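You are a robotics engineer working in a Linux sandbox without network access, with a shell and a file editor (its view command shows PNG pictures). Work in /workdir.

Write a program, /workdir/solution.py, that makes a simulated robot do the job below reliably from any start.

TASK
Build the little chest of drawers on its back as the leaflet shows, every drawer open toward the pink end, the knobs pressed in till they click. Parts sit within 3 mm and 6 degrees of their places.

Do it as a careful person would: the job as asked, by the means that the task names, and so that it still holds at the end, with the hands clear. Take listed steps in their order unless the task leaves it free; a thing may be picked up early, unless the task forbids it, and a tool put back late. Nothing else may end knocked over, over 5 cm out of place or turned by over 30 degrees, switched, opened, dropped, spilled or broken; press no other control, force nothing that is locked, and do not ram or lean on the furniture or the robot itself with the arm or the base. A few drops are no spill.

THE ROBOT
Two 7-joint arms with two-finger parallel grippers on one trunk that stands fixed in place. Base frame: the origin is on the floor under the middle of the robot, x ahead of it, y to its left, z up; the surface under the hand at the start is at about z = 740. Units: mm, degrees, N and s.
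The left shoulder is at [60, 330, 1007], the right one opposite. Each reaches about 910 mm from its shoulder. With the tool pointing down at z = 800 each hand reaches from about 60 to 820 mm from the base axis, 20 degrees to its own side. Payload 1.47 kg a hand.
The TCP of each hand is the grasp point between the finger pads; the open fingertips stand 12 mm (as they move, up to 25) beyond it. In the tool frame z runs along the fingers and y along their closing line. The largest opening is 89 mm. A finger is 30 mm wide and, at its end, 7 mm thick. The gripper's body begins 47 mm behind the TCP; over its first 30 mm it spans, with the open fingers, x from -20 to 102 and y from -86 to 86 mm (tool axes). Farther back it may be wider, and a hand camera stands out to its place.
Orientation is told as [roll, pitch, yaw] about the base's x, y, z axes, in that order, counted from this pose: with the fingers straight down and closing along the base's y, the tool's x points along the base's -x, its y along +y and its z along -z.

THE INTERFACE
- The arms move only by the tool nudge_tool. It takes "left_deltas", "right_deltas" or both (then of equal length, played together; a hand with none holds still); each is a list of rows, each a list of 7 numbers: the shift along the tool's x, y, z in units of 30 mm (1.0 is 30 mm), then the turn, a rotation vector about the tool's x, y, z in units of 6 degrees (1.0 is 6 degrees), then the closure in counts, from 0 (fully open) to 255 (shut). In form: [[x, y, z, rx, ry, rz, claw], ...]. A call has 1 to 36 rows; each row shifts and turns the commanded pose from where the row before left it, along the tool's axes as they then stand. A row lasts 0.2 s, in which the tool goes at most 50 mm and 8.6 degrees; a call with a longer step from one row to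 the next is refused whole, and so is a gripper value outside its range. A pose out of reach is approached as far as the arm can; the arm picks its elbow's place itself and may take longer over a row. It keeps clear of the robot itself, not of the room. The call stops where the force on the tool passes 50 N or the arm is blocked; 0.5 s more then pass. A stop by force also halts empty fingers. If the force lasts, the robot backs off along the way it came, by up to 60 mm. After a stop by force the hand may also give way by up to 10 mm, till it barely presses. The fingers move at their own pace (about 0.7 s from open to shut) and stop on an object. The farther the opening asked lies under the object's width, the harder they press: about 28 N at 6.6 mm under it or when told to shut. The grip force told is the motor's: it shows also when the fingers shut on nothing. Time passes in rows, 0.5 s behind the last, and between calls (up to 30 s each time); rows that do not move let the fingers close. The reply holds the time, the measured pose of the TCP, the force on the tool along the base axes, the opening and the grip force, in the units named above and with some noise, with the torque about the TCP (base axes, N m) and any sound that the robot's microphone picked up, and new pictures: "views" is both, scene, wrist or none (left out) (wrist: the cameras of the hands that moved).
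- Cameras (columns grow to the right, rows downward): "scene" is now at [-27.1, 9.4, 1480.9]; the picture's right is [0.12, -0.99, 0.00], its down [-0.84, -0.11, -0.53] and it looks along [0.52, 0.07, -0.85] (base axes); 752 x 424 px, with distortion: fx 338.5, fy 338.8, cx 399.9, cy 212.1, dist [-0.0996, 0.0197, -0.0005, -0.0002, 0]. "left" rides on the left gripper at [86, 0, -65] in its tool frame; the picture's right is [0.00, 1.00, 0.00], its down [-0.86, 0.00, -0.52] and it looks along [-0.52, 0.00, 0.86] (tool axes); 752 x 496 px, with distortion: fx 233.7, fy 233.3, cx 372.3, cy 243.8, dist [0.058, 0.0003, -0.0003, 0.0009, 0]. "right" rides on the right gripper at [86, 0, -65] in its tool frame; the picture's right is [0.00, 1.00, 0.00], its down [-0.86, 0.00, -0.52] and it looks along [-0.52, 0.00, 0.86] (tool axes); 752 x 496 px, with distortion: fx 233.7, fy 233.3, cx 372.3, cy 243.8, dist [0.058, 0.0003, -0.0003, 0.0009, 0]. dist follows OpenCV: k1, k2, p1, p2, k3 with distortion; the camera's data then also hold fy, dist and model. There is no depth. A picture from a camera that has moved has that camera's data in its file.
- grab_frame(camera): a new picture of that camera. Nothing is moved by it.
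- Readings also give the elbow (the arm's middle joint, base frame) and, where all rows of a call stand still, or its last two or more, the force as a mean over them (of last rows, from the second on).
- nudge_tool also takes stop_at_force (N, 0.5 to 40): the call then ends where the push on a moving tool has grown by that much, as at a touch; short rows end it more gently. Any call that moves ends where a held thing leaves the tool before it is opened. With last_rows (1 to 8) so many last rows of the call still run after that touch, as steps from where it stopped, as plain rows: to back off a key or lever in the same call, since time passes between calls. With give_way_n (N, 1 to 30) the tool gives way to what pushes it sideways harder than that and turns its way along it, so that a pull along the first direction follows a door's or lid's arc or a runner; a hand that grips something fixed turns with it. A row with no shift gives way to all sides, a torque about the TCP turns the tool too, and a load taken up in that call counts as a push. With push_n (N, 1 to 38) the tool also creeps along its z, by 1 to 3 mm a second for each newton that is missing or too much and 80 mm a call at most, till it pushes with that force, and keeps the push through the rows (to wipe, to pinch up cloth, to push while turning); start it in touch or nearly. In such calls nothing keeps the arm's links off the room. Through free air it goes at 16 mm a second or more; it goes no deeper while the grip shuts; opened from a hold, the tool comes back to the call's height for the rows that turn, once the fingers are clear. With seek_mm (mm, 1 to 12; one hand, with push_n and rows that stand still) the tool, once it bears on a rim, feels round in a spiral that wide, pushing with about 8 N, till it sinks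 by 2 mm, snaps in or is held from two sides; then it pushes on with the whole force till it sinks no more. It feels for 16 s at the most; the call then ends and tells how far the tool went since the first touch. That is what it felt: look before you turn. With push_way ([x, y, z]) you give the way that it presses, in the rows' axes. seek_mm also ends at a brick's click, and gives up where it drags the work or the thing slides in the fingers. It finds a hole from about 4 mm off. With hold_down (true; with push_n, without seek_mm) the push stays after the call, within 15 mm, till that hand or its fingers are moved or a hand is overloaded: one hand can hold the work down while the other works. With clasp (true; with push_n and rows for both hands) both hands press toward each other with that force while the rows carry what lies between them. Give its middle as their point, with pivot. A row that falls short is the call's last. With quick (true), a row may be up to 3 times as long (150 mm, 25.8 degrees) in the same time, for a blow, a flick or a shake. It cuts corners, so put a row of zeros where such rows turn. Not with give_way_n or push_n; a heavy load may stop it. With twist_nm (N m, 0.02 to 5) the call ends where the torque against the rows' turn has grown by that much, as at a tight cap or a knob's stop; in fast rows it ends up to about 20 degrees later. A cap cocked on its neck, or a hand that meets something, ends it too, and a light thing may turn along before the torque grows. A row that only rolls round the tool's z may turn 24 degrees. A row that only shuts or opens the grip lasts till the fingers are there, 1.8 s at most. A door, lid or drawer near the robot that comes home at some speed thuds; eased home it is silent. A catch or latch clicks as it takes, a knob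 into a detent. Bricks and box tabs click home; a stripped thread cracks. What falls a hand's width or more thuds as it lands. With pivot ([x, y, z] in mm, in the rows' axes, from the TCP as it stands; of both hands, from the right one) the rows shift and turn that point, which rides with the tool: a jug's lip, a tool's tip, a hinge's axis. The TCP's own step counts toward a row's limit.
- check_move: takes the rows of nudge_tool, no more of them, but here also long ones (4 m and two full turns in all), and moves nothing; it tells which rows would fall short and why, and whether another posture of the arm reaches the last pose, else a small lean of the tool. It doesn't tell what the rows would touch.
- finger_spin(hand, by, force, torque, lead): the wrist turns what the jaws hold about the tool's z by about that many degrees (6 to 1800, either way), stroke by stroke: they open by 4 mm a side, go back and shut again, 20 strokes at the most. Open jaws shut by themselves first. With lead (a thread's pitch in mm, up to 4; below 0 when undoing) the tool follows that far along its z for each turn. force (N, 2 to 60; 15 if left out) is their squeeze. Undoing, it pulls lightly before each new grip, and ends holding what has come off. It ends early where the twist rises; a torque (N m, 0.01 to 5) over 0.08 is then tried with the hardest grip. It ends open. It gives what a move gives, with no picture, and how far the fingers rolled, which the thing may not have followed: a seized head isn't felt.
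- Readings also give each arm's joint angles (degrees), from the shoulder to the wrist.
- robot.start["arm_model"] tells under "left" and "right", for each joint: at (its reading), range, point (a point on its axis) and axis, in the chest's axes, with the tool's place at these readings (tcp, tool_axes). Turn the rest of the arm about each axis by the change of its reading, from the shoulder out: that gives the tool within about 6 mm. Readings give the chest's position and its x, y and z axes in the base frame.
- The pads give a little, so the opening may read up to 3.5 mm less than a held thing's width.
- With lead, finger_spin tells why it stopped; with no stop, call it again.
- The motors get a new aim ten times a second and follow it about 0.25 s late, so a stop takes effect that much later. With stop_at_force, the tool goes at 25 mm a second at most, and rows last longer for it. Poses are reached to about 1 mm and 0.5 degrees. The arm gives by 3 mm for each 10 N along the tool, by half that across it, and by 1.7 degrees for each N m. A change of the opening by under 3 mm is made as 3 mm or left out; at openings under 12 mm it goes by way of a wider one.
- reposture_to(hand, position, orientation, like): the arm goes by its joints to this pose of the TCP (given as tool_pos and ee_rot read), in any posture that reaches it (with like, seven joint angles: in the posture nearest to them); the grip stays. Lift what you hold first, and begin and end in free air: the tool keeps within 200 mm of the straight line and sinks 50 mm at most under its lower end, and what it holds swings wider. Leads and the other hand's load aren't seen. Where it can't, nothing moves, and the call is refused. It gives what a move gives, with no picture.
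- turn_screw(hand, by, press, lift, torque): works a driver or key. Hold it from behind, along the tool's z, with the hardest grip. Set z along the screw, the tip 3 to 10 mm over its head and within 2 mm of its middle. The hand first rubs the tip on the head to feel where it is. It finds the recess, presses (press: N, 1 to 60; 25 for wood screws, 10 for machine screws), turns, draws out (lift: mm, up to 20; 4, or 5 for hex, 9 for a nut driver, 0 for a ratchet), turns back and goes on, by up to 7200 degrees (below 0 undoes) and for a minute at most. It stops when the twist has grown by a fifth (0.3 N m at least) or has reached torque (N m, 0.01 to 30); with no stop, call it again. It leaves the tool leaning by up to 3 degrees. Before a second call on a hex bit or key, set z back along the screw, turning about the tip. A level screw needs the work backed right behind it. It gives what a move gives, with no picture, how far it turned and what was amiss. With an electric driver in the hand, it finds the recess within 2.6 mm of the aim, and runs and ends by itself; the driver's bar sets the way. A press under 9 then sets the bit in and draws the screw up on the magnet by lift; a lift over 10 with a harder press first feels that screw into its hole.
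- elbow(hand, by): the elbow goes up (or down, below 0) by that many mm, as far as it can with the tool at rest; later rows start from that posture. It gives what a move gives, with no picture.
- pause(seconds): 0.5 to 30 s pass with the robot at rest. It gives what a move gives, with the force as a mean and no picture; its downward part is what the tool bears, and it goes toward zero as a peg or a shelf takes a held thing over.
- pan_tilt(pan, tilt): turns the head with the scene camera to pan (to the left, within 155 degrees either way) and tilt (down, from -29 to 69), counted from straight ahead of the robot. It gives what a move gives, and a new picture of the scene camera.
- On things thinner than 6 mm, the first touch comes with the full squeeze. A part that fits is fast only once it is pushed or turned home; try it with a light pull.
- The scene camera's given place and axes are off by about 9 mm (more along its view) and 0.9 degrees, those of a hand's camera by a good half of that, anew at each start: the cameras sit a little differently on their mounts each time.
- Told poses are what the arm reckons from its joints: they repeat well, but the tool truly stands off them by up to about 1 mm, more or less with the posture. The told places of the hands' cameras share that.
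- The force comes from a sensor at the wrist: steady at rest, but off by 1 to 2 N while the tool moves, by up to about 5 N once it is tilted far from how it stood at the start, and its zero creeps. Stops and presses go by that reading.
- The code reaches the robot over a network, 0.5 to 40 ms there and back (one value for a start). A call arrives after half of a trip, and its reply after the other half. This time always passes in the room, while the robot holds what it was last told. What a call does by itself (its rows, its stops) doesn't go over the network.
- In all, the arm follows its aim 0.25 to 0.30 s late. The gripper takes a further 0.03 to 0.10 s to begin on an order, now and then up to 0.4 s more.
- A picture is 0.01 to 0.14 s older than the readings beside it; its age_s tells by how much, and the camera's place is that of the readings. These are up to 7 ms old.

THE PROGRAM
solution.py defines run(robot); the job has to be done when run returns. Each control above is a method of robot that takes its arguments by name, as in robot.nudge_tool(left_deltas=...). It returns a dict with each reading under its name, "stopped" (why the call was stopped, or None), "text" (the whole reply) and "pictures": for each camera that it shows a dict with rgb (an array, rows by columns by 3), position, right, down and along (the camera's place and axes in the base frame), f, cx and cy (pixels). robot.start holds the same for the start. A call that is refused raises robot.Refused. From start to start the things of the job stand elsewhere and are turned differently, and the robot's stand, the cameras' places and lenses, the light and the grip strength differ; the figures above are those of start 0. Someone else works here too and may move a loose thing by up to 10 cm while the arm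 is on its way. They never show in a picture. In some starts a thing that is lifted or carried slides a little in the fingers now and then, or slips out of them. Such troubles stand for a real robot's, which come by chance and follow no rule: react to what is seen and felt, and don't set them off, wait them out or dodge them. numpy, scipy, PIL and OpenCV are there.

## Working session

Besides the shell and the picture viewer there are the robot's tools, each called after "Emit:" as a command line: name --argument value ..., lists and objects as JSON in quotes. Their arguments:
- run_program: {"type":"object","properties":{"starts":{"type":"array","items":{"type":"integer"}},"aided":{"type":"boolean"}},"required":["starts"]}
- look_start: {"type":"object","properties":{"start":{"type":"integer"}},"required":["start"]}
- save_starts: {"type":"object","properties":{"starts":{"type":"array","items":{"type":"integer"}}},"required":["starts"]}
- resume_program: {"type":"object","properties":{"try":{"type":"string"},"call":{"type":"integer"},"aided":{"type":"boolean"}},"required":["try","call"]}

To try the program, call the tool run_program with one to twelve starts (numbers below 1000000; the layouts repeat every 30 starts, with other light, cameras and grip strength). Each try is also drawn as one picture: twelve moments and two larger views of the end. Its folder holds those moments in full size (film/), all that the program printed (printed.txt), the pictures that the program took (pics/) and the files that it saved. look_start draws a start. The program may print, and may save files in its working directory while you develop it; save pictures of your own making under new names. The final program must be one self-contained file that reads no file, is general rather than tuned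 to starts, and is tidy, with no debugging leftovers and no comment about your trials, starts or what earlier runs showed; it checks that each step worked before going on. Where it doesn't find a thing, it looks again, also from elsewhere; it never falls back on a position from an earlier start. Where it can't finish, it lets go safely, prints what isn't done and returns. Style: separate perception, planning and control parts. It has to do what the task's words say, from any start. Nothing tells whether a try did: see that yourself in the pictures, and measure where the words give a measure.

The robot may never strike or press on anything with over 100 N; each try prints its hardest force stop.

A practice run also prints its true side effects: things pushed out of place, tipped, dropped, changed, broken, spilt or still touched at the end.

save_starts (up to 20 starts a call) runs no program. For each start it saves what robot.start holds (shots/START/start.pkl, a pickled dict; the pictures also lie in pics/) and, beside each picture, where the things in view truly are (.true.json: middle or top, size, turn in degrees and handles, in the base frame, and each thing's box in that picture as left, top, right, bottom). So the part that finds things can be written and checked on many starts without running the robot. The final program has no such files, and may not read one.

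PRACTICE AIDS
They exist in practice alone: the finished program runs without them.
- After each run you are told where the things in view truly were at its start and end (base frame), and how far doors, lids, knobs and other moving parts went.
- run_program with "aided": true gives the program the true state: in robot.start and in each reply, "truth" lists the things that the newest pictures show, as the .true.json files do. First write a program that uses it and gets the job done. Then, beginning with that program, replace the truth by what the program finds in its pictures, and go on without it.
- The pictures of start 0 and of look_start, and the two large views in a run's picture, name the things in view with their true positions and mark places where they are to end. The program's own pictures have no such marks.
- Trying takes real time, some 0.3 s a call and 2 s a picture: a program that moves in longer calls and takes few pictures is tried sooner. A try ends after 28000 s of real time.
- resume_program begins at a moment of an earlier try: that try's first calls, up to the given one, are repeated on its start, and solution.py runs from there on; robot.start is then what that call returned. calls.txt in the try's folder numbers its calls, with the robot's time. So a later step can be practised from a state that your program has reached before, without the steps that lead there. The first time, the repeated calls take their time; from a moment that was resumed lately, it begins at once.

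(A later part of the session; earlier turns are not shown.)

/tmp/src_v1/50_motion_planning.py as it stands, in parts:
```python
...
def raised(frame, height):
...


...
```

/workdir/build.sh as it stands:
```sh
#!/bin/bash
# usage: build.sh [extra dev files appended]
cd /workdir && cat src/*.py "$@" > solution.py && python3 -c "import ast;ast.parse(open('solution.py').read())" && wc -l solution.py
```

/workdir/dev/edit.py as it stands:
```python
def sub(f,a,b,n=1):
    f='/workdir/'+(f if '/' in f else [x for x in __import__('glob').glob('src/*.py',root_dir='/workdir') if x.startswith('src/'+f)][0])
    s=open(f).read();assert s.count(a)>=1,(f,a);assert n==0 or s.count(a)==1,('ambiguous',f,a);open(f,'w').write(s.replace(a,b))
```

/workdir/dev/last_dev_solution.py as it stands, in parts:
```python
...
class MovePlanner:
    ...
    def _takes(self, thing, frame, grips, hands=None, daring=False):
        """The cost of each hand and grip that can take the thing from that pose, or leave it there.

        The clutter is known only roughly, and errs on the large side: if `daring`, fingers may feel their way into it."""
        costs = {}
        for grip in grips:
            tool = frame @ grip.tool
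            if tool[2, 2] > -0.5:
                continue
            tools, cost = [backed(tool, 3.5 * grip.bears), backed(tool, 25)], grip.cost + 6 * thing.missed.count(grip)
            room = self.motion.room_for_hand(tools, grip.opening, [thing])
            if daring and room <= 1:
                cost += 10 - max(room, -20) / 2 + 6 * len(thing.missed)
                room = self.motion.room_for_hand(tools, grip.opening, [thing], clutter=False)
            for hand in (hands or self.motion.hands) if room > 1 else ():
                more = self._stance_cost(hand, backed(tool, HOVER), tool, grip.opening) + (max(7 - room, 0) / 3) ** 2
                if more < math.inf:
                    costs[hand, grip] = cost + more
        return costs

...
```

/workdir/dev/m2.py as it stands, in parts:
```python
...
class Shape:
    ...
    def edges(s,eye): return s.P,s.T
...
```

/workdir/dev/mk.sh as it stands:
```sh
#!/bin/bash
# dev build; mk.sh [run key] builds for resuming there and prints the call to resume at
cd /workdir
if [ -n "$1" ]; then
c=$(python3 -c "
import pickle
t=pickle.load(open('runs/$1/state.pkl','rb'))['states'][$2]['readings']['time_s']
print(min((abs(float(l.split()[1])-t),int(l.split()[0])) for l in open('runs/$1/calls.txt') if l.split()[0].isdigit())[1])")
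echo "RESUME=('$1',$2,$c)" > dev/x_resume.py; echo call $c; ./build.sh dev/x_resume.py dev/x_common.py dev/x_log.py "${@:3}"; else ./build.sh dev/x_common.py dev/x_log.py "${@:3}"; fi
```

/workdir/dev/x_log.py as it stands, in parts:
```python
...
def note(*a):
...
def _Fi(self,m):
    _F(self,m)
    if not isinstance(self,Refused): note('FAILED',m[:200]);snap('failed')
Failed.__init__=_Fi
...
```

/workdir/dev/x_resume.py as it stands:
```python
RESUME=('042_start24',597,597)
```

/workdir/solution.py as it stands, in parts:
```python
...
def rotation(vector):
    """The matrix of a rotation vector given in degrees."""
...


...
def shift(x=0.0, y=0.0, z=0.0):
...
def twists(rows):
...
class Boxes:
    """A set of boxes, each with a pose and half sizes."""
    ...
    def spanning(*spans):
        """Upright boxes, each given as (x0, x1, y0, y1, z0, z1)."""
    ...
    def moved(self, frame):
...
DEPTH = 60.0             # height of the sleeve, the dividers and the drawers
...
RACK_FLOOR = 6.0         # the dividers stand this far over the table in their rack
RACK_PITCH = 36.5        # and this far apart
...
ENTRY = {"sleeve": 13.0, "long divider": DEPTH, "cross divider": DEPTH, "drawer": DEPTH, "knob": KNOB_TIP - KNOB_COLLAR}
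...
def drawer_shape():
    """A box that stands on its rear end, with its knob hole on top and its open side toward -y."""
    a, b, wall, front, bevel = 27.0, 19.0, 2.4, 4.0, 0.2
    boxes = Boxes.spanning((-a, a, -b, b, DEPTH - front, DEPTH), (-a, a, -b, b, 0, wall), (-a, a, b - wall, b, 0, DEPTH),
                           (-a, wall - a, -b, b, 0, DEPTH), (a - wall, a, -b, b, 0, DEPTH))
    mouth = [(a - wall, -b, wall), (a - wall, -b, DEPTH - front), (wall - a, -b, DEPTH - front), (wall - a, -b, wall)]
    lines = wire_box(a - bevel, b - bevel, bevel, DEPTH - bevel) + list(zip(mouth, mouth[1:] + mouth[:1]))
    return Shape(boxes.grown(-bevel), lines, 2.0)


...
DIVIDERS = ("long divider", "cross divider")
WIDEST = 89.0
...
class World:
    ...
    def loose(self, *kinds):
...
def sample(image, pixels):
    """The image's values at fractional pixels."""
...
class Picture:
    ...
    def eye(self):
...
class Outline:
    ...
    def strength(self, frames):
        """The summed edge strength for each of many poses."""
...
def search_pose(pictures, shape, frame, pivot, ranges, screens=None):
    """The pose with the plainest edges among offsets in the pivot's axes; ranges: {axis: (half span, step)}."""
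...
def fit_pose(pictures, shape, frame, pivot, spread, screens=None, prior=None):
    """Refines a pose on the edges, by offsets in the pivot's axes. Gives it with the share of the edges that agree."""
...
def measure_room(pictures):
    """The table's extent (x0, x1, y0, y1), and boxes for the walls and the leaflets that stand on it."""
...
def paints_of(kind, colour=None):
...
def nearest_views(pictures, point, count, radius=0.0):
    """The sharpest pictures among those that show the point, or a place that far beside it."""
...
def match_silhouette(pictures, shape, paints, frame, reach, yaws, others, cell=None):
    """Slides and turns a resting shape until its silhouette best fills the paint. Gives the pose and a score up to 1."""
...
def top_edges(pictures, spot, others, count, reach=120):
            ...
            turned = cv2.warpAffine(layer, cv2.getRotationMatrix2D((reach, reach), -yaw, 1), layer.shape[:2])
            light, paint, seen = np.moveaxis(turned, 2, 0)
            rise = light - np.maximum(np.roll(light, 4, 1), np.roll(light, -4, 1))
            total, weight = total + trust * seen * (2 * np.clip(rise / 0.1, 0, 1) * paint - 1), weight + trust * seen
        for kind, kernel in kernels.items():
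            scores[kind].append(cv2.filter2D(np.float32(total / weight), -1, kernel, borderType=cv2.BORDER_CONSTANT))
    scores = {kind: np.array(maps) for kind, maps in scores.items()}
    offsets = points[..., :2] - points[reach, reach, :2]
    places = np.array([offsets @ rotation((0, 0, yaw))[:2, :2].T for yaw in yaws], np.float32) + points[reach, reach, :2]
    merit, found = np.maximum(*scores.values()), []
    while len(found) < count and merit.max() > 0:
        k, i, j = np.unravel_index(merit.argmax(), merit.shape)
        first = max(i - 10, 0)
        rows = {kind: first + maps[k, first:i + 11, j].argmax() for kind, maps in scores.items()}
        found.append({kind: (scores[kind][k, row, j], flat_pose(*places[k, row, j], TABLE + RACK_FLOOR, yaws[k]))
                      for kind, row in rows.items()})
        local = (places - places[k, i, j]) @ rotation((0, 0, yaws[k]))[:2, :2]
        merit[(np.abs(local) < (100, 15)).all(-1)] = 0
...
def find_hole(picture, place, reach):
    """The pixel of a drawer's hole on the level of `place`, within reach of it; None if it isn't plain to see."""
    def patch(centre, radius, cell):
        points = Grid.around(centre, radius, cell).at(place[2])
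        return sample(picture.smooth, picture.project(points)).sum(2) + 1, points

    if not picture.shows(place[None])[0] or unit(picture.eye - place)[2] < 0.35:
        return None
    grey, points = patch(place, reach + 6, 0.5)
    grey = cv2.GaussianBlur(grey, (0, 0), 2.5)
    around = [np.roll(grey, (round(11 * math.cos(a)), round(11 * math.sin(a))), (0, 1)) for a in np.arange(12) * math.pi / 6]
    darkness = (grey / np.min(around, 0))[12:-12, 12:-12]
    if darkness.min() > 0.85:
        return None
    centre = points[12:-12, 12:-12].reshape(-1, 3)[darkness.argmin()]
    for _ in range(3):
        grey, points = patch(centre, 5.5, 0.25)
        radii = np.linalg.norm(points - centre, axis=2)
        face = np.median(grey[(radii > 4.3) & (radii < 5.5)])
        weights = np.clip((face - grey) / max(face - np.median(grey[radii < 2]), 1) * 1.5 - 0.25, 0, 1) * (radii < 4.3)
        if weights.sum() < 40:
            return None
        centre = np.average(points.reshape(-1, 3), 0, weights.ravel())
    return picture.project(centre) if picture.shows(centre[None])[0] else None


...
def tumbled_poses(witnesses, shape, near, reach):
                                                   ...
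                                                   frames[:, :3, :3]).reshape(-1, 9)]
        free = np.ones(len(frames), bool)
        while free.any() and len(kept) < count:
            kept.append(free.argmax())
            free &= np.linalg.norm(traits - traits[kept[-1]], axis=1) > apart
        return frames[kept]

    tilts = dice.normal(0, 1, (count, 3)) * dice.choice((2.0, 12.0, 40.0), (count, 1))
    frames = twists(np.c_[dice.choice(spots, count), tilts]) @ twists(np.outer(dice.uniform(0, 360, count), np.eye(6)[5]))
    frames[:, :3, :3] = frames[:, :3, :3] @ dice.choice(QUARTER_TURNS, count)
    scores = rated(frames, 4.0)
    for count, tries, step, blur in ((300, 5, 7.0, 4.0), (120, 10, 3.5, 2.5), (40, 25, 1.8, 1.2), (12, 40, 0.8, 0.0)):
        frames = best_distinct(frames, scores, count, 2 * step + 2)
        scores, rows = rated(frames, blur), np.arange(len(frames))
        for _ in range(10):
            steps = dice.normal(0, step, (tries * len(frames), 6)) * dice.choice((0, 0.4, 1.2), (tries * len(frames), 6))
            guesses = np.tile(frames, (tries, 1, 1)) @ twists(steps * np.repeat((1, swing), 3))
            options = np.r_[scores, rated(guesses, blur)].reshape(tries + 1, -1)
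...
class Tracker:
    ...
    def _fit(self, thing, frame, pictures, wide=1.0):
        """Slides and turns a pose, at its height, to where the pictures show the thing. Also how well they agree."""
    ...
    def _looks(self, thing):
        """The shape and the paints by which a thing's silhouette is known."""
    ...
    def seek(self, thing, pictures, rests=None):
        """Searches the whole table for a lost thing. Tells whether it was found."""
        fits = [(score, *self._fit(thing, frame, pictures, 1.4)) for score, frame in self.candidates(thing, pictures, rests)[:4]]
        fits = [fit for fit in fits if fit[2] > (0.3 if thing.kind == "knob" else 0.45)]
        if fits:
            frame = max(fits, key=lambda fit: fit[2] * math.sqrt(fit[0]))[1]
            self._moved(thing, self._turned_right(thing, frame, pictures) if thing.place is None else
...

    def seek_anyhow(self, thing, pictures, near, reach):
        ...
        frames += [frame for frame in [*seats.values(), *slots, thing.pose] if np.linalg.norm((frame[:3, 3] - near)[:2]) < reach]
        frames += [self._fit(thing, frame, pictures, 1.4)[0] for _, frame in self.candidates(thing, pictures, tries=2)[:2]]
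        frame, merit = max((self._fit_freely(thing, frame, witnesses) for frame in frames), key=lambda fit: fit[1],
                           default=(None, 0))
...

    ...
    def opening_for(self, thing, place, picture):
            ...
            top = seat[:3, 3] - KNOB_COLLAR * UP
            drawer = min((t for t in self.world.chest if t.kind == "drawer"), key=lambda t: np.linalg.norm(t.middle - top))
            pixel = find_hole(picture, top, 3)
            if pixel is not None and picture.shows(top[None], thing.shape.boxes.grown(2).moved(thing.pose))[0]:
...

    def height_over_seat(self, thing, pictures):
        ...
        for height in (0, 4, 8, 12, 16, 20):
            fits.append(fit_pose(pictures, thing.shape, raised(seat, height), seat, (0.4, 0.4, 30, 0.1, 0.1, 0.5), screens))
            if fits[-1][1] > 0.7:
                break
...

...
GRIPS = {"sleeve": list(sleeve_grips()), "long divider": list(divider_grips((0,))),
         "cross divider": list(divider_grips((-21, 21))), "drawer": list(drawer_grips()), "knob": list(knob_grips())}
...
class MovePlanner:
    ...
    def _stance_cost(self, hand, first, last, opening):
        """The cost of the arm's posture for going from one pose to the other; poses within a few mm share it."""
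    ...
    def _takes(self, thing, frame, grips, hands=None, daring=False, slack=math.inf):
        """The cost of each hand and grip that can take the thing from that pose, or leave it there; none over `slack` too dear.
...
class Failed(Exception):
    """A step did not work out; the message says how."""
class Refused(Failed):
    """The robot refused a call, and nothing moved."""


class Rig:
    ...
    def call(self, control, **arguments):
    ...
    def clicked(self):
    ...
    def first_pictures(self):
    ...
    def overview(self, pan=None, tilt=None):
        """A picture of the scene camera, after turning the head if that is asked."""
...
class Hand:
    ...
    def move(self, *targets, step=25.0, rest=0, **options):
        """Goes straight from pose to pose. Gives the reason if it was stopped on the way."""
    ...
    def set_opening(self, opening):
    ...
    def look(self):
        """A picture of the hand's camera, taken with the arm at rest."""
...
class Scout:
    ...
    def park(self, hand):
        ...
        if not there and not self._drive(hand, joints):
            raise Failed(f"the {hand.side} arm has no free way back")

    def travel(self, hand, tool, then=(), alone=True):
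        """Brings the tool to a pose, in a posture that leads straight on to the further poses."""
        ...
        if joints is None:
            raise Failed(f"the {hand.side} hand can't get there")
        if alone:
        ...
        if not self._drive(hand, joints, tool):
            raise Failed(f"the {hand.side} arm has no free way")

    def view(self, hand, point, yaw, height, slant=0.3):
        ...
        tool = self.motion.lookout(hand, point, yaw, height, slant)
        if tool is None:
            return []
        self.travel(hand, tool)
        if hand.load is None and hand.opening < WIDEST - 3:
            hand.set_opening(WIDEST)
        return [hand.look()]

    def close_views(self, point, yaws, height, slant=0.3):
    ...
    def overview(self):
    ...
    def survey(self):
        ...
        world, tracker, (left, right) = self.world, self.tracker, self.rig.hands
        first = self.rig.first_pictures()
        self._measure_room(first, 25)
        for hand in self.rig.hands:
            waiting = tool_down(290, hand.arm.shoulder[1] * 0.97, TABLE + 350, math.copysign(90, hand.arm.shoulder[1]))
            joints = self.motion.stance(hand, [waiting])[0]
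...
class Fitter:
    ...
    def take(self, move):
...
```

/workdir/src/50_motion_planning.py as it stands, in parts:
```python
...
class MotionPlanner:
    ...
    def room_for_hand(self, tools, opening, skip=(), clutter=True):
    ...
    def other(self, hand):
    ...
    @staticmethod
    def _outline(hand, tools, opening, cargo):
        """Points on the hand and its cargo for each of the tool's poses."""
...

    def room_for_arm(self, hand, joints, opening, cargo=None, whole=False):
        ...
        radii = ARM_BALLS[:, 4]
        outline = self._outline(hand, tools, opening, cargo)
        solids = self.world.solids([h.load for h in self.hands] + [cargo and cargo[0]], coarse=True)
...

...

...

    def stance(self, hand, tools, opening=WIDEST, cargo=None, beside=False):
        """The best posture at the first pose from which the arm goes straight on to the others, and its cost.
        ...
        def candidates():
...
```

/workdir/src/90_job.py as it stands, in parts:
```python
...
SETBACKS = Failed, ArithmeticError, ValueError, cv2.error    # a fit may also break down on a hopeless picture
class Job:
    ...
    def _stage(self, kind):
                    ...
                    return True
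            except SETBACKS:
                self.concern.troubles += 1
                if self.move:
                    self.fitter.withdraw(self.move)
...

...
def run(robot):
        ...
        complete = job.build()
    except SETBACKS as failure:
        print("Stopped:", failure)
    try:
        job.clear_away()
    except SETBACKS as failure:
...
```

```bash
cd /workdir && cp -r src /tmp/src_before_tidy && cat > /tmp/e.py <<'E'
import glob
R={}
def L(f,n,text): R.setdefault(f,{})[n]=text
L('20',105,'''    boxes = Boxes.spanning((-a, a, -b, b, DEPTH - front, DEPTH), (-a, a, -b, b, 0, wall),
                           (-a, a, b - wall, b, 0, DEPTH),''')
L('35',23,'''        xs, ys = np.meshgrid(self.xs, self.ys, indexing="ij")
        return np.stack([xs, ys, np.full(xs.shape, height)], -1)''')
L('40',33,'''    """Slides and turns a resting shape until its silhouette best fills the paint. Gives its pose and score, up to 1."""''')
L('40',127,'''    places = np.array([offsets @ rotation((0, 0, yaw))[:2, :2].T for yaw in yaws], np.float32)
    places = places + points[reach, reach, :2]''')
L('40',150,'''    around = [np.roll(grey, (round(11 * math.cos(a)), round(11 * math.sin(a))), (0, 1))
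              for a in np.arange(12) * math.pi / 6]''')
L('42',24,'''        ahead = way @ self.picture.frame[:3, 2] > 10
        return pixels, ahead & (np.linalg.norm(way, axis=-1) < sample(self.depth, pixels))''')
L('42',85,'''    frames = twists(np.c_[dice.choice(spots, count), tilts])
    frames = frames @ twists(np.outer(dice.uniform(0, 360, count), np.eye(6)[5]))''')
L('42',92,'''            size = tries * len(frames), 6
            steps = dice.normal(0, step, size) * dice.choice((0, 0.4, 1.2), size)''')
L('45',109,'''                edges = sum(o.strength(option[None])[0] - 0.2 * len(o.points) for o in outlines if len(o.points))
                return edges + nearness''')
L('45',136,'''            views = nearest_views(pictures, thing.middle, 3)
            rough, score = match_silhouette(views, *self._looks(thing), thing.pose, 14,''')
L('45',157,'''        fits = [(score, *self._fit(thing, frame, pictures, 1.4))
                for score, frame in self.candidates(thing, pictures, rests)[:4]]''')
L('45',172,'''        slots = [self.world.rack.pose @ shift(0, k * RACK_PITCH, RACK_FLOOR) for k in (-1, 0, 1)]''')
L('45',173,'''        frames += [frame for frame in [*seats.values(), *(slots if thing.kind in DIVIDERS else ()), thing.pose]
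                   if np.linalg.norm((frame[:3, 3] - near)[:2]) < reach]''')
L('45',174,'''        frames += [self._fit(thing, frame, pictures, 1.4)[0]
                   for _, frame in self.candidates(thing, pictures, tries=2)[:2]]''')
L('45',230,'''            drawer = min((t for t in self.world.chest if t.kind == "drawer"),
                         key=lambda t: np.linalg.norm(t.middle - top))''')
L('45',249,'''            scores = [match_silhouette([picture], thing.shape, paints_of("knob"), seat, 3, [0], others, 0.5)[1]
                      for picture in pictures]''')
L('45',253,'''            fits.append(fit_pose(pictures, thing.shape, raised(seat, height), seat, (0.4, 0.4, 30, 0.1, 0.1, 0.5),
                                 screens))''')
L('45',275,'''            sliding, settling = {0: (9, 1), 2: (15, 1), 4: (16, 1)}, {0: (3, 1), 2: (6, 1), 3: (2, 1)}
            starts = [search_pose(pictures[-1:], thing.shape, frame, pivot, sliding, screens)]''')
L('45',278,'''                starts.append(search_pose(pictures, thing.shape, rolled, pivot, settling, screens))''')
L('50',139,'''
        def cost(hand, tool):
            room = self.room_for_hand([raised(tool, 20)], 0)
            return self.stance(hand, [raised(tool, 60), tool], 0)[1] + max(20 - room, 0)
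''')
L('50',140,'''        return min(itertools.product(self.hands, tools), key=lambda option: cost(*option))''')
L('60',16,'''        self.tool, self.width, self.opening = tool, width, opening
        self.cost, self.short, self.bears = cost, short, bears''')
L('60',67,'''    """The tool's pose in a resting part's axes: the pads' corners are just over the table, `inset` past a point."""''')
L('60',176,'''        """The cost of each hand and grip that can take the thing from that pose, or leave it there.''')
L('60',178,'''        Grips that cost over `slack` more than the best are left out. The clutter is known only roughly, and errs
        on the large side: if `daring`, the fingers may feel their way into it."""''')
L('60',204,'''        cramp = (max(4 - room, 0) / 1.5) ** 2
        return self._stance_cost(hand, raised(tool, ENTRY[thing.kind] + 40), tool, grip.width) + cramp''')
L('60',275,'''        """The best move that lays a board over a corner of the chest, where the fingers reach well past its edges."""''')
L('60',277,'''        bearing = [((hand, grip), cost) for (hand, grip), cost in takes.items() if grip.bears]
        for (hand, grip), cost in sorted(bearing, key=lambda take: take[1])[:3]:''')
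L('60',295,'''        choices = (0, -35, 30, -70), (0, 30, -30), (130, 190), (0, 100, -100), (130, 200)
        for pitch, yaw, depth, y, height in itertools.product(*choices):''')
L('60',310,'''        """The best move that passes the thing to the other hand, to be built in or passed back; or None."""''')
L('60',312,'''            taker = self.motion.other(giver)
            return [(builder(taker, second)[0] + second.cost + 6 * thing.missed.count(second), second)''')
L('60',330,'''        """The shifts in one direction that nothing bars, each with its cost and the thing's pose after it."""''')
L('60',402,'''                slack = 2 if thing.kind == "knob" else math.inf
                takes = self._takes(thing, thing.pose, GRIPS[thing.kind], daring=True, slack=slack)''')
L('70',177,'''        if self.side not in pictures:
            pictures = self.rig.call("grab_frame", camera=self.side)["pictures"]
        return self.picture(pictures[self.side])''')
L('85',164,'''        """Measures the held part and the chest in the same pictures. Gives the tool's pose with the part seated."""''')
L('85',178,'''        """Lowers a part that has entered the chest, easing it past what it catches on. Tells whether it got in.''')
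L('85',210,'''        """Tries the knob's peg on its hole lightly, and presses it in once it sinks. Tells whether it clicked.''')
L('85',302,'''        actions = {"build in": self.build_in, "set down": self.set_down, "hand over": self.hand_over, "drag": self.drag}
        actions[move.action](move)''')
L('90',108,'''        loose = ", ".join(str(thing) for thing in job.world.loose(*ENTRY))
        print(f"Not built in: {loose}." if loose else "The last check of the chest failed.")''')
for f,d in R.items():
    p=glob.glob(f'/workdir/src/{f}*.py')[0];s=open(p).read().split('\n')
    for n,t in d.items(): s[n-1]=t
    open(p,'w').write('\n'.join(s))
exec(open('/workdir/dev/edit.py').read())
sub('70','''    """The robot refused a call, and nothing moved."""''','''    """A move was not made: the robot refused it, or there is no free way."""''')
sub('80','raise Failed(f"the {hand.side} arm has no free way back")','raise Refused(f"the {hand.side} arm has no free way back")')
sub('80','raise Failed(f"the {hand.side} arm has no free way")','raise Refused(f"the {hand.side} arm has no free way")')
sub('80','''raise Failed(f"the {hand.side} hand can't get there")''','''raise Refused(f"the {hand.side} hand can't get there")''')
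sub('80','''        if tool is None:
            return []
        self.travel(hand, tool)
        if hand.load is None and hand.opening < WIDEST - 3:
            hand.set_opening(WIDEST)
        return [hand.look()]
''','''        if tool is not None:
            with contextlib.suppress(Refused):
                self.travel(hand, tool)
                if hand.load is None and hand.opening < WIDEST - 3:
                    hand.set_opening(WIDEST)
                return [hand.look()]
        return []
''')
sub('80','''        first = self.rig.first_pictures()
''','''        first = self.rig.first_pictures()
        if measure_room(first)[0] is None:
            first += [self.rig.overview(pan, 54) for pan in (30, -20)]
''')
E
python3 /tmp/e.py; ./build.sh; awk 'length>120{print substr(FILENAME,5,2)":"FNR": "$0}' src/*.py; cat > /tmp/unused.py <<'E'
import ast,re,collections
s=open('/workdir/solution.py').read();t=ast.parse(s)
loads=collections.Counter()
for n in ast.walk(t):
    if isinstance(n,ast.Name) and isinstance(n.ctx,ast.Load): loads[n.id]+=1
    if isinstance(n,ast.Attribute) and isinstance(n.ctx,ast.Load): loads[n.attr]+=1
for n in ast.walk(t):
    if isinstance(n,(ast.FunctionDef,ast.ClassDef)) and not loads[n.name] and not n.name.startswith('__'): print('def',n.name)
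    if isinstance(n,ast.Attribute) and isinstance(n.ctx,ast.Store) and not loads[n.attr]: print('attr',n.attr)
    if isinstance(n,ast.Name) and isinstance(n.ctx,ast.Store) and not loads[n.id] and n.id!='_': print('name',n.id)
    if isinstance(n,ast.FunctionDef):
        l={m.id for m in ast.walk(n) if isinstance(m,ast.Name) and isinstance(m.ctx,ast.Load)}
        st={m.id for m in ast.walk(n) if isinstance(m,ast.Name) and isinstance(m.ctx,ast.Store)}|{a.arg for a in n.args.args}
        for x in st-l-{'_','self'}: print('local',n.name,x)
E
python3 /tmp/unused.py; diff -r /tmp/src_before_tidy/50_motion_planning.py src/50_motion_planning.py
```

```text
2878 solution.py
def run
local _outline hand
139,140c139,144
<         return min(itertools.product(self.hands, tools), key=lambda option: self.stance(
<             option[0], [raised(option[1], 60), option[1]], 0)[1] + max(20 - self.room_for_hand([raised(option[1], 20)], 0), 0))
---
> 
>         def cost(hand, tool):
>             room = self.room_for_hand([raised(tool, 20)], 0)
>             return self.stance(hand, [raised(tool, 60), tool], 0)[1] + max(20 - room, 0)
> 
>         return min(itertools.product(self.hands, tools), key=lambda option: cost(*option))
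```

```bash
cd /workdir && cat > /tmp/e.py <<'E'
exec(open('/workdir/dev/edit.py').read())
sub('50','def _outline(hand, tools, opening, cargo):','def _outline(tools, opening, cargo):')
sub('50','self._outline(hand, tools, opening, cargo)','self._outline(tools, opening, cargo)')
sub('90','''            except SETBACKS:
                self.concern.troubles += 1
''','''            except SETBACKS as failure:
                print("Setback:", failure)
                self.concern.troubles += 1
''')
sub('dev/x_log.py',"if not isinstance(self,Refused): note('FAILED'","if 'was refused' not in m: note('FAILED'")
E
python3 /tmp/e.py; dev/mk.sh 045_start20 472
```

```text
call 472
3055 solution.py
```

Emit:
resume_program --try "runs/045_start20" --call 472 --aided true

```text
start 20: the program ran to its end; ended at 1141 s after 198 calls; force stops 0; side effects: none; picture: runs/048_start20/film.png
truly, at the start (base frame, mm): gold chest back middle [420.0, 208.0, 748.0], turned -107.0 degrees; blue chest sleeve middle [345.0, 409.0, 770.0], turned 84.0 degrees; two-slot divider middle [489.0, 400.0, 776.0], turned -90.0 degrees; one-slot divider middle [526.0, 400.0, 776.0], turned -90.0 degrees; one-slot divider middle [562.0, 400.0, 776.0], turned -90.0 degrees; pink little drawer middle [287.0, 68.0, 770.0], turned -129.0 degrees; pink little drawer middle [481.0, 63.0, 770.0], turned -26.0 degrees; white little drawer middle [319.0, -15.0, 770.0], turned -110.0 degrees; white little drawer middle [403.0, 1.0, 770.0], turned -105.0 degrees; teal little drawer middle [286.0, -117.0, 770.0], turned -110.0 degrees; teal little drawer middle [467.0, -100.0, 770.0], turned -90.0 degrees; drawer knob middle [364.0, -98.0, 747.0], turned 152.0 degrees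; drawer knob middle [514.0, -92.0, 747.0], turned 70.0 degrees; drawer knob middle [564.0, 309.0, 747.0], turned 116.0 degrees; drawer knob middle [564.0, 199.0, 747.0], turned 17.0 degrees; drawer knob middle [433.0, -159.0, 747.0], turned -9.0 degrees
truly, at the end (base frame, mm): gold chest back middle [421.0, 211.0, 748.0], turned -107.0 degrees; blue chest sleeve middle [420.0, 211.0, 773.0], turned 73.0 degrees; two-slot divider middle [420.0, 211.0, 773.0], turned -17.0 degrees; one-slot divider middle [400.0, 217.0, 773.0], turned -107.0 degrees; one-slot divider middle [441.0, 205.0, 773.0], turned 73.0 degrees; pink little drawer middle [470.0, 226.0, 773.0], turned 73.0 degrees; pink little drawer middle [453.0, 170.0, 773.0], turned 73.0 degrees; white little drawer middle [429.0, 240.0, 773.0], turned 73.0 degrees; white little drawer middle [413.0, 182.0, 773.0], turned 73.0 degrees; teal little drawer middle [388.0, 251.0, 773.0], turned 74.0 degrees; teal little drawer middle [370.0, 195.0, 773.0], turned 73.0 degrees; drawer knob middle [370.0, 195.0, 808.0], turned -62.0 degrees; drawer knob middle [453.0, 170.0, 808.0], turned -97.0 degrees; drawer knob middle [470.0, 226.0, 808.0], turned -78.0 degrees; drawer knob middle [413.0, 182.0, 808.0], turned -75.0 degrees; drawer knob middle [388.0, 251.0, 808.0], turned -148.0 degrees
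The chest is built.
```

```bash
cd /workdir && ./build.sh && md5sum solution.py && cp solution.py /workdir/dev/final_candidate_1.py && df -h . | tail -1
```

```text
2879 solution.py
24683d2be535d3a2af8e689389ba300a  solution.py
/dev/vda        252G  5.6G   76G   7% /
```

Emit:
run_program --starts '[123,124,125,127,128,129]'

```text
start 123: the program ran to its end; ended at 1159 s after 664 calls; force stops 0; side effects: none; picture: runs/049_start123/film.png
truly, at the start (base frame, mm): gold chest back middle [508.0, 102.0, 748.0], turned -98.0 degrees; blue chest sleeve middle [393.0, 272.0, 770.0], turned 80.0 degrees; two-slot divider middle [539.0, 300.0, 776.0], turned -90.0 degrees; one-slot divider middle [576.0, 300.0, 776.0], turned -90.0 degrees; one-slot divider middle [612.0, 300.0, 776.0], turned -90.0 degrees; pink little drawer middle [363.0, -14.0, 770.0], turned -88.0 degrees; pink little drawer middle [464.0, -27.0, 770.0], turned -66.0 degrees; white little drawer middle [391.0, -89.0, 770.0], turned 5.0 degrees; white little drawer middle [476.0, -132.0, 770.0], turned -76.0 degrees; teal little drawer middle [303.0, -146.0, 770.0], turned -103.0 degrees; teal little drawer middle [410.0, -168.0, 770.0], turned -91.0 degrees; drawer knob middle [709.0, -242.0, 747.0], turned -48.0 degrees; drawer knob middle [552.0, -19.0, 747.0], turned -88.0 degrees; drawer knob middle [552.0, 204.0, 747.0], turned -10.0 degrees; drawer knob middle [463.0, -237.0, 747.0], turned -28.0 degrees; drawer knob middle [649.0, 28.0, 747.0], turned -68.0 degrees
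truly, at the end (base frame, mm): gold chest back middle [513.0, 103.0, 748.0], turned -97.0 degrees; blue chest sleeve middle [513.0, 103.0, 773.0], turned 82.0 degrees; two-slot divider middle [513.0, 103.0, 773.0], turned -8.0 degrees; one-slot divider middle [492.0, 106.0, 773.0], turned -98.0 degrees; one-slot divider middle [534.0, 100.0, 773.0], turned -97.0 degrees; pink little drawer middle [560.0, 126.0, 773.0], turned 82.0 degrees; pink little drawer middle [551.0, 68.0, 773.0], turned 82.0 degrees; white little drawer middle [517.0, 132.0, 773.0], turned 83.0 degrees; white little drawer middle [510.0, 73.0, 773.0], turned 83.0 degrees; teal little drawer middle [476.0, 139.0, 773.0], turned 82.0 degrees; teal little drawer middle [468.0, 80.0, 773.0], turned 82.0 degrees; drawer knob middle [517.0, 132.0, 808.0], turned 143.0 degrees; drawer knob middle [510.0, 73.0, 808.0], turned -78.0 degrees; drawer knob middle [476.0, 139.0, 808.0], turned 174.0 degrees; drawer knob middle [468.0, 80.0, 808.0], turned 127.0 degrees; drawer knob middle [560.0, 126.0, 808.0], turned -94.0 degrees
Setback: the teal drawer is not where it was
Setback: the teal drawer is not where it was
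Setback: the knob does not find its hole
The chest is built.

start 124: the program ran to its end; ended at 1031 s after 589 calls; force stops 0; side effects: none; picture: runs/049_start124/film.png
truly, at the start (base frame, mm): gold chest back middle [512.0, 169.0, 748.0], turned 99.0 degrees; blue chest sleeve middle [428.0, 375.0, 770.0], turned -110.0 degrees; two-slot divider middle [589.0, 350.0, 776.0], turned -90.0 degrees; one-slot divider middle [626.0, 350.0, 776.0], turned -90.0 degrees; one-slot divider middle [662.0, 350.0, 776.0], turned -90.0 degrees; pink little drawer middle [409.0, 2.0, 770.0], turned -100.0 degrees; pink little drawer middle [520.0, -1.0, 770.0], turned -86.0 degrees; white little drawer middle [435.0, -73.0, 770.0], turned -90.0 degrees; white little drawer middle [500.0, -92.0, 770.0], turned -92.0 degrees; teal little drawer middle [437.0, -179.0, 770.0], turned 31.0 degrees; teal little drawer middle [550.0, -193.0, 770.0], turned 26.0 degrees; drawer knob middle [612.0, -68.0, 747.0], turned 156.0 degrees; drawer knob middle [645.0, 91.0, 747.0], turned -95.0 degrees; drawer knob middle [709.0, -151.0, 747.0], turned 41.0 degrees; drawer knob middle [723.0, -108.0, 747.0], turned 106.0 degrees; drawer knob middle [695.0, -57.0, 747.0], turned -107.0 degrees
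truly, at the end (base frame, mm): gold chest back middle [515.0, 171.0, 748.0], turned 100.0 degrees; blue chest sleeve middle [515.0, 171.0, 773.0], turned -80.0 degrees; two-slot divider middle [515.0, 171.0, 773.0], turned -170.0 degrees; one-slot divider middle [537.0, 174.0, 773.0], turned -80.0 degrees; one-slot divider middle [494.0, 167.0, 773.0], turned -80.0 degrees; pink little drawer middle [563.0, 149.0, 773.0], turned 100.0 degrees; pink little drawer middle [553.0, 207.0, 773.0], turned 100.0 degrees; white little drawer middle [511.0, 199.0, 773.0], turned 100.0 degrees; white little drawer middle [520.0, 142.0, 773.0], turned 100.0 degrees; teal little drawer middle [478.0, 134.0, 773.0], turned 100.0 degrees; teal little drawer middle [468.0, 192.0, 773.0], turned 100.0 degrees; drawer knob middle [478.0, 134.0, 808.0], turned -31.0 degrees; drawer knob middle [563.0, 149.0, 808.0], turned -82.0 degrees; drawer knob middle [511.0, 199.0, 808.0], turned 160.0 degrees; drawer knob middle [553.0, 207.0, 808.0], turned -79.0 degrees; drawer knob middle [520.0, 142.0, 808.0], turned -82.0 degrees
truly, parts that move: brown postal box right front ear turns from 90 (shut) to 0 (open) degrees: 0 at the start, 0 to 0 on the way, 0 at the end
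The chest is built.

start 125: the program ran to its end; ended at 1002 s after 569 calls; force stops 0; side effects: none; picture: runs/049_start125/film.png
truly, at the start (base frame, mm): gold chest back middle [520.0, 100.0, 748.0], turned -107.0 degrees; blue chest sleeve middle [408.0, 307.0, 770.0], turned -73.0 degrees; two-slot divider middle [539.0, 300.0, 776.0], turned -90.0 degrees; one-slot divider middle [576.0, 300.0, 776.0], turned -90.0 degrees; one-slot divider middle [612.0, 300.0, 776.0], turned -90.0 degrees; pink little drawer middle [384.0, 11.0, 770.0], turned -122.0 degrees; pink little drawer middle [473.0, -39.0, 770.0], turned 79.0 degrees; white little drawer middle [310.0, -64.0, 770.0], turned 173.0 degrees; white little drawer middle [433.0, -122.0, 770.0], turned -90.0 degrees; teal little drawer middle [429.0, -268.0, 770.0], turned 175.0 degrees; teal little drawer middle [512.0, -181.0, 770.0], turned 119.0 degrees; drawer knob middle [531.0, -54.0, 747.0], turned 21.0 degrees; drawer knob middle [519.0, -262.0, 747.0], turned 19.0 degrees; drawer knob middle [636.0, -240.0, 747.0], turned 1.0 degrees; drawer knob middle [521.0, -120.0, 747.0], turned 50.0 degrees; drawer knob middle [661.0, -201.0, 747.0], turned 57.0 degrees
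truly, at the end (base frame, mm): gold chest back middle [523.0, 103.0, 748.0], turned -107.0 degrees; blue chest sleeve middle [524.0, 102.0, 773.0], turned -107.0 degrees; two-slot divider middle [524.0, 103.0, 773.0], turned -17.0 degrees; one-slot divider middle [544.0, 96.0, 773.0], turned -107.0 degrees; one-slot divider middle [503.0, 109.0, 773.0], turned 73.0 degrees; pink little drawer middle [557.0, 61.0, 773.0], turned 73.0 degrees; pink little drawer middle [573.0, 118.0, 773.0], turned 73.0 degrees; white little drawer middle [533.0, 131.0, 773.0], turned 73.0 degrees; white little drawer middle [515.0, 75.0, 773.0], turned 73.0 degrees; teal little drawer middle [492.0, 143.0, 773.0], turned 73.0 degrees; teal little drawer middle [473.0, 87.0, 773.0], turned 73.0 degrees; drawer knob middle [557.0, 61.0, 808.0], turned -105.0 degrees; drawer knob middle [492.0, 143.0, 808.0], turned 148.0 degrees; drawer knob middle [515.0, 75.0, 808.0], turned -126.0 degrees; drawer knob middle [573.0, 118.0, 808.0], turned -107.0 degrees; drawer knob middle [473.0, 87.0, 808.0], turned 133.0 degrees
Setback: the pink drawer is not where it was
The chest is built.

start 127: the program ran to its end; ended at 1058 s after 605 calls; force stops 0; side effects: none; picture: runs/049_start127/film.png
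truly, at the start (base frame, mm): gold chest back middle [359.0, 232.0, 748.0], turned -155.0 degrees; blue chest sleeve middle [356.0, 448.0, 770.0], turned -75.0 degrees; two-slot divider middle [489.0, 400.0, 776.0], turned -90.0 degrees; one-slot divider middle [526.0, 400.0, 776.0], turned -90.0 degrees; one-slot divider middle [562.0, 400.0, 776.0], turned -90.0 degrees; pink little drawer middle [291.0, 54.0, 770.0], turned -137.0 degrees; pink little drawer middle [421.0, 80.0, 770.0], turned -64.0 degrees; white little drawer middle [301.0, -32.0, 770.0], turned -80.0 degrees; white little drawer middle [456.0, -15.0, 770.0], turned 121.0 degrees; teal little drawer middle [417.0, -166.0, 770.0], turned -19.0 degrees; teal little drawer middle [462.0, -98.0, 770.0], turned 179.0 degrees; drawer knob middle [589.0, 100.0, 747.0], turned -43.0 degrees; drawer knob middle [693.0, -57.0, 747.0], turned -100.0 degrees; drawer knob middle [389.0, -70.0, 747.0], turned 6.0 degrees; drawer knob middle [515.0, -53.0, 747.0], turned -5.0 degrees; drawer knob middle [510.0, 192.0, 747.0], turned 33.0 degrees
truly, at the end (base frame, mm): gold chest back middle [361.0, 234.0, 748.0], turned -155.0 degrees; blue chest sleeve middle [361.0, 234.0, 773.0], turned -155.0 degrees; two-slot divider middle [361.0, 234.0, 773.0], turned 115.0 degrees; one-slot divider middle [352.0, 254.0, 773.0], turned 25.0 degrees; one-slot divider middle [370.0, 215.0, 773.0], turned 25.0 degrees; pink little drawer middle [407.0, 207.0, 773.0], turned 25.0 degrees; pink little drawer middle [353.0, 183.0, 773.0], turned 25.0 degrees; white little drawer middle [335.0, 222.0, 773.0], turned 25.0 degrees; white little drawer middle [388.0, 246.0, 773.0], turned 25.0 degrees; teal little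 drawer middle [370.0, 286.0, 773.0], turned 25.0 degrees; teal little drawer middle [316.0, 261.0, 773.0], turned 25.0 degrees; drawer knob middle [353.0, 183.0, 808.0], turned -30.0 degrees; drawer knob middle [407.0, 207.0, 808.0], turned -81.0 degrees; drawer knob middle [335.0, 222.0, 808.0], turned -49.0 degrees; drawer knob middle [370.0, 286.0, 808.0], turned -155.0 degrees; drawer knob middle [316.0, 261.0, 808.0], turned 38.0 degrees
Setback: the knob is not where it was
The chest is built.

start 128: the program ran to its end; ended at 1140 s after 652 calls; force stops 0; side effects: none; picture: runs/049_start128/film.png
truly, at the start (base frame, mm): gold chest back middle [653.0, 141.0, 748.0], turned -92.0 degrees; blue chest sleeve middle [495.0, 329.0, 770.0], turned 29.0 degrees; two-slot divider middle [639.0, 300.0, 776.0], turned -90.0 degrees; one-slot divider middle [676.0, 300.0, 776.0], turned -90.0 degrees; one-slot divider middle [712.0, 300.0, 776.0], turned -90.0 degrees; pink little drawer middle [405.0, 40.0, 770.0], turned -96.0 degrees; pink little drawer middle [520.0, 48.0, 770.0], turned -98.0 degrees; white little drawer middle [462.0, -61.0, 770.0], turned -127.0 degrees; white little drawer middle [601.0, -130.0, 770.0], turned 29.0 degrees; teal little drawer middle [496.0, -265.0, 770.0], turned -86.0 degrees; teal little drawer middle [453.0, -183.0, 770.0], turned -93.0 degrees; drawer knob middle [764.0, -268.0, 747.0], turned 49.0 degrees; drawer knob middle [828.0, -207.0, 747.0], turned 165.0 degrees; drawer knob middle [742.0, -103.0, 747.0], turned -173.0 degrees; drawer knob middle [741.0, -58.0, 747.0], turned 174.0 degrees; drawer knob middle [719.0, 29.0, 747.0], turned 99.0 degrees
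truly, at the end (base frame, mm): gold chest back middle [660.0, 140.0, 748.0], turned -91.0 degrees; blue chest sleeve middle [660.0, 140.0, 773.0], turned -91.0 degrees; two-slot divider middle [660.0, 140.0, 773.0], turned -2.0 degrees; one-slot divider middle [681.0, 139.0, 773.0], turned 89.0 degrees; one-slot divider middle [639.0, 141.0, 773.0], turned 89.0 degrees; pink little drawer middle [704.0, 169.0, 773.0], turned 88.0 degrees; pink little drawer middle [702.0, 110.0, 773.0], turned 88.0 degrees; white little drawer middle [660.0, 110.0, 773.0], turned 89.0 degrees; white little drawer middle [661.0, 170.0, 773.0], turned 88.0 degrees; teal little drawer middle [617.0, 111.0, 773.0], turned 88.0 degrees; teal little drawer middle [618.0, 171.0, 773.0], turned 89.0 degrees; drawer knob middle [704.0, 169.0, 808.0], turned -84.0 degrees; drawer knob middle [617.0, 111.0, 808.0], turned -115.0 degrees; drawer knob middle [660.0, 110.0, 808.0], turned -140.0 degrees; drawer knob middle [702.0, 110.0, 808.0], turned -105.0 degrees; drawer knob middle [618.0, 171.0, 808.0], turned 168.0 degrees
Setback: the fingers met something on their way round the knob
The chest is built.

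start 129: the program ran to its end; ended at 1184 s after 695 calls; force stops 0; side effects: none; picture: runs/049_start129/film.png
truly, at the start (base frame, mm): gold chest back middle [552.0, 86.0, 748.0], turned -81.0 degrees; blue chest sleeve middle [499.0, 334.0, 770.0], turned 31.0 degrees; two-slot divider middle [639.0, 300.0, 776.0], turned -90.0 degrees; one-slot divider middle [676.0, 300.0, 776.0], turned -90.0 degrees; one-slot divider middle [712.0, 300.0, 776.0], turned -90.0 degrees; pink little drawer middle [390.0, -68.0, 770.0], turned 67.0 degrees; pink little drawer middle [517.0, -40.0, 770.0], turned -92.0 degrees; white little drawer middle [462.0, -130.0, 770.0], turned -71.0 degrees; white little drawer middle [543.0, -129.0, 770.0], turned -51.0 degrees; teal little drawer middle [469.0, -231.0, 770.0], turned -108.0 degrees; teal little drawer middle [582.0, -220.0, 770.0], turned 57.0 degrees; drawer knob middle [655.0, 200.0, 747.0], turned -154.0 degrees; drawer knob middle [625.0, -88.0, 747.0], turned 130.0 degrees; drawer knob middle [617.0, -36.0, 747.0], turned -58.0 degrees; drawer knob middle [784.0, -193.0, 747.0], turned 157.0 degrees; drawer knob middle [600.0, -282.0, 747.0], turned 155.0 degrees
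truly, at the end (base frame, mm): gold chest back middle [558.0, 88.0, 748.0], turned -81.0 degrees; blue chest sleeve middle [559.0, 88.0, 773.0], turned 99.0 degrees; two-slot divider middle [559.0, 88.0, 773.0], turned 9.0 degrees; one-slot divider middle [538.0, 85.0, 773.0], turned -81.0 degrees; one-slot divider middle [580.0, 91.0, 773.0], turned -81.0 degrees; pink little drawer middle [606.0, 66.0, 773.0], turned 99.0 degrees; pink little drawer middle [596.0, 124.0, 773.0], turned 99.0 degrees; white little drawer middle [563.0, 58.0, 773.0], turned 99.0 degrees; white little drawer middle [554.0, 117.0, 773.0], turned 99.0 degrees; teal little drawer middle [513.0, 112.0, 773.0], turned 99.0 degrees; teal little drawer middle [521.0, 52.0, 773.0], turned 99.0 degrees; drawer knob middle [563.0, 58.0, 808.0], turned -108.0 degrees; drawer knob middle [606.0, 66.0, 808.0], turned -66.0 degrees; drawer knob middle [554.0, 117.0, 808.0], turned 136.0 degrees; drawer knob middle [513.0, 112.0, 808.0], turned 177.0 degrees; drawer knob middle [596.0, 124.0, 808.0], turned 144.0 degrees
Setback: the white drawer is not where it was
Setback: the pink drawer is not where it was
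The chest is built.
```

```bash
cd /workdir && cat > dev/ends.py <<'E'
import sys,glob,json,numpy as np,cv2
rows=[]
for d in sorted(glob.glob(f'/workdir/runs/{sys.argv[1]}_start*')):
    ps=sorted(glob.glob(d+'/pics/*.png'),key=lambda p:int(p.split('/')[-1].split('_')[0]))[-1:]
    for p in ps:
        im=cv2.imread(p)[150:330,280:470]
        im=cv2.resize(im,None,fx=2.2,fy=2.2,interpolation=cv2.INTER_CUBIC);cv2.putText(im,d.split('start')[-1],(5,22),0,0.7,(0,0,255),2);rows.append(im)
while len(rows)%3: rows.append(rows[0]*0)
cv2.imwrite('/workdir/v/ends.png',np.vstack([np.hstack(rows[i:i+3]) for i in range(0,len(rows),3)]))
E
python3 dev/ends.py 049
```

```text
(no output)
```

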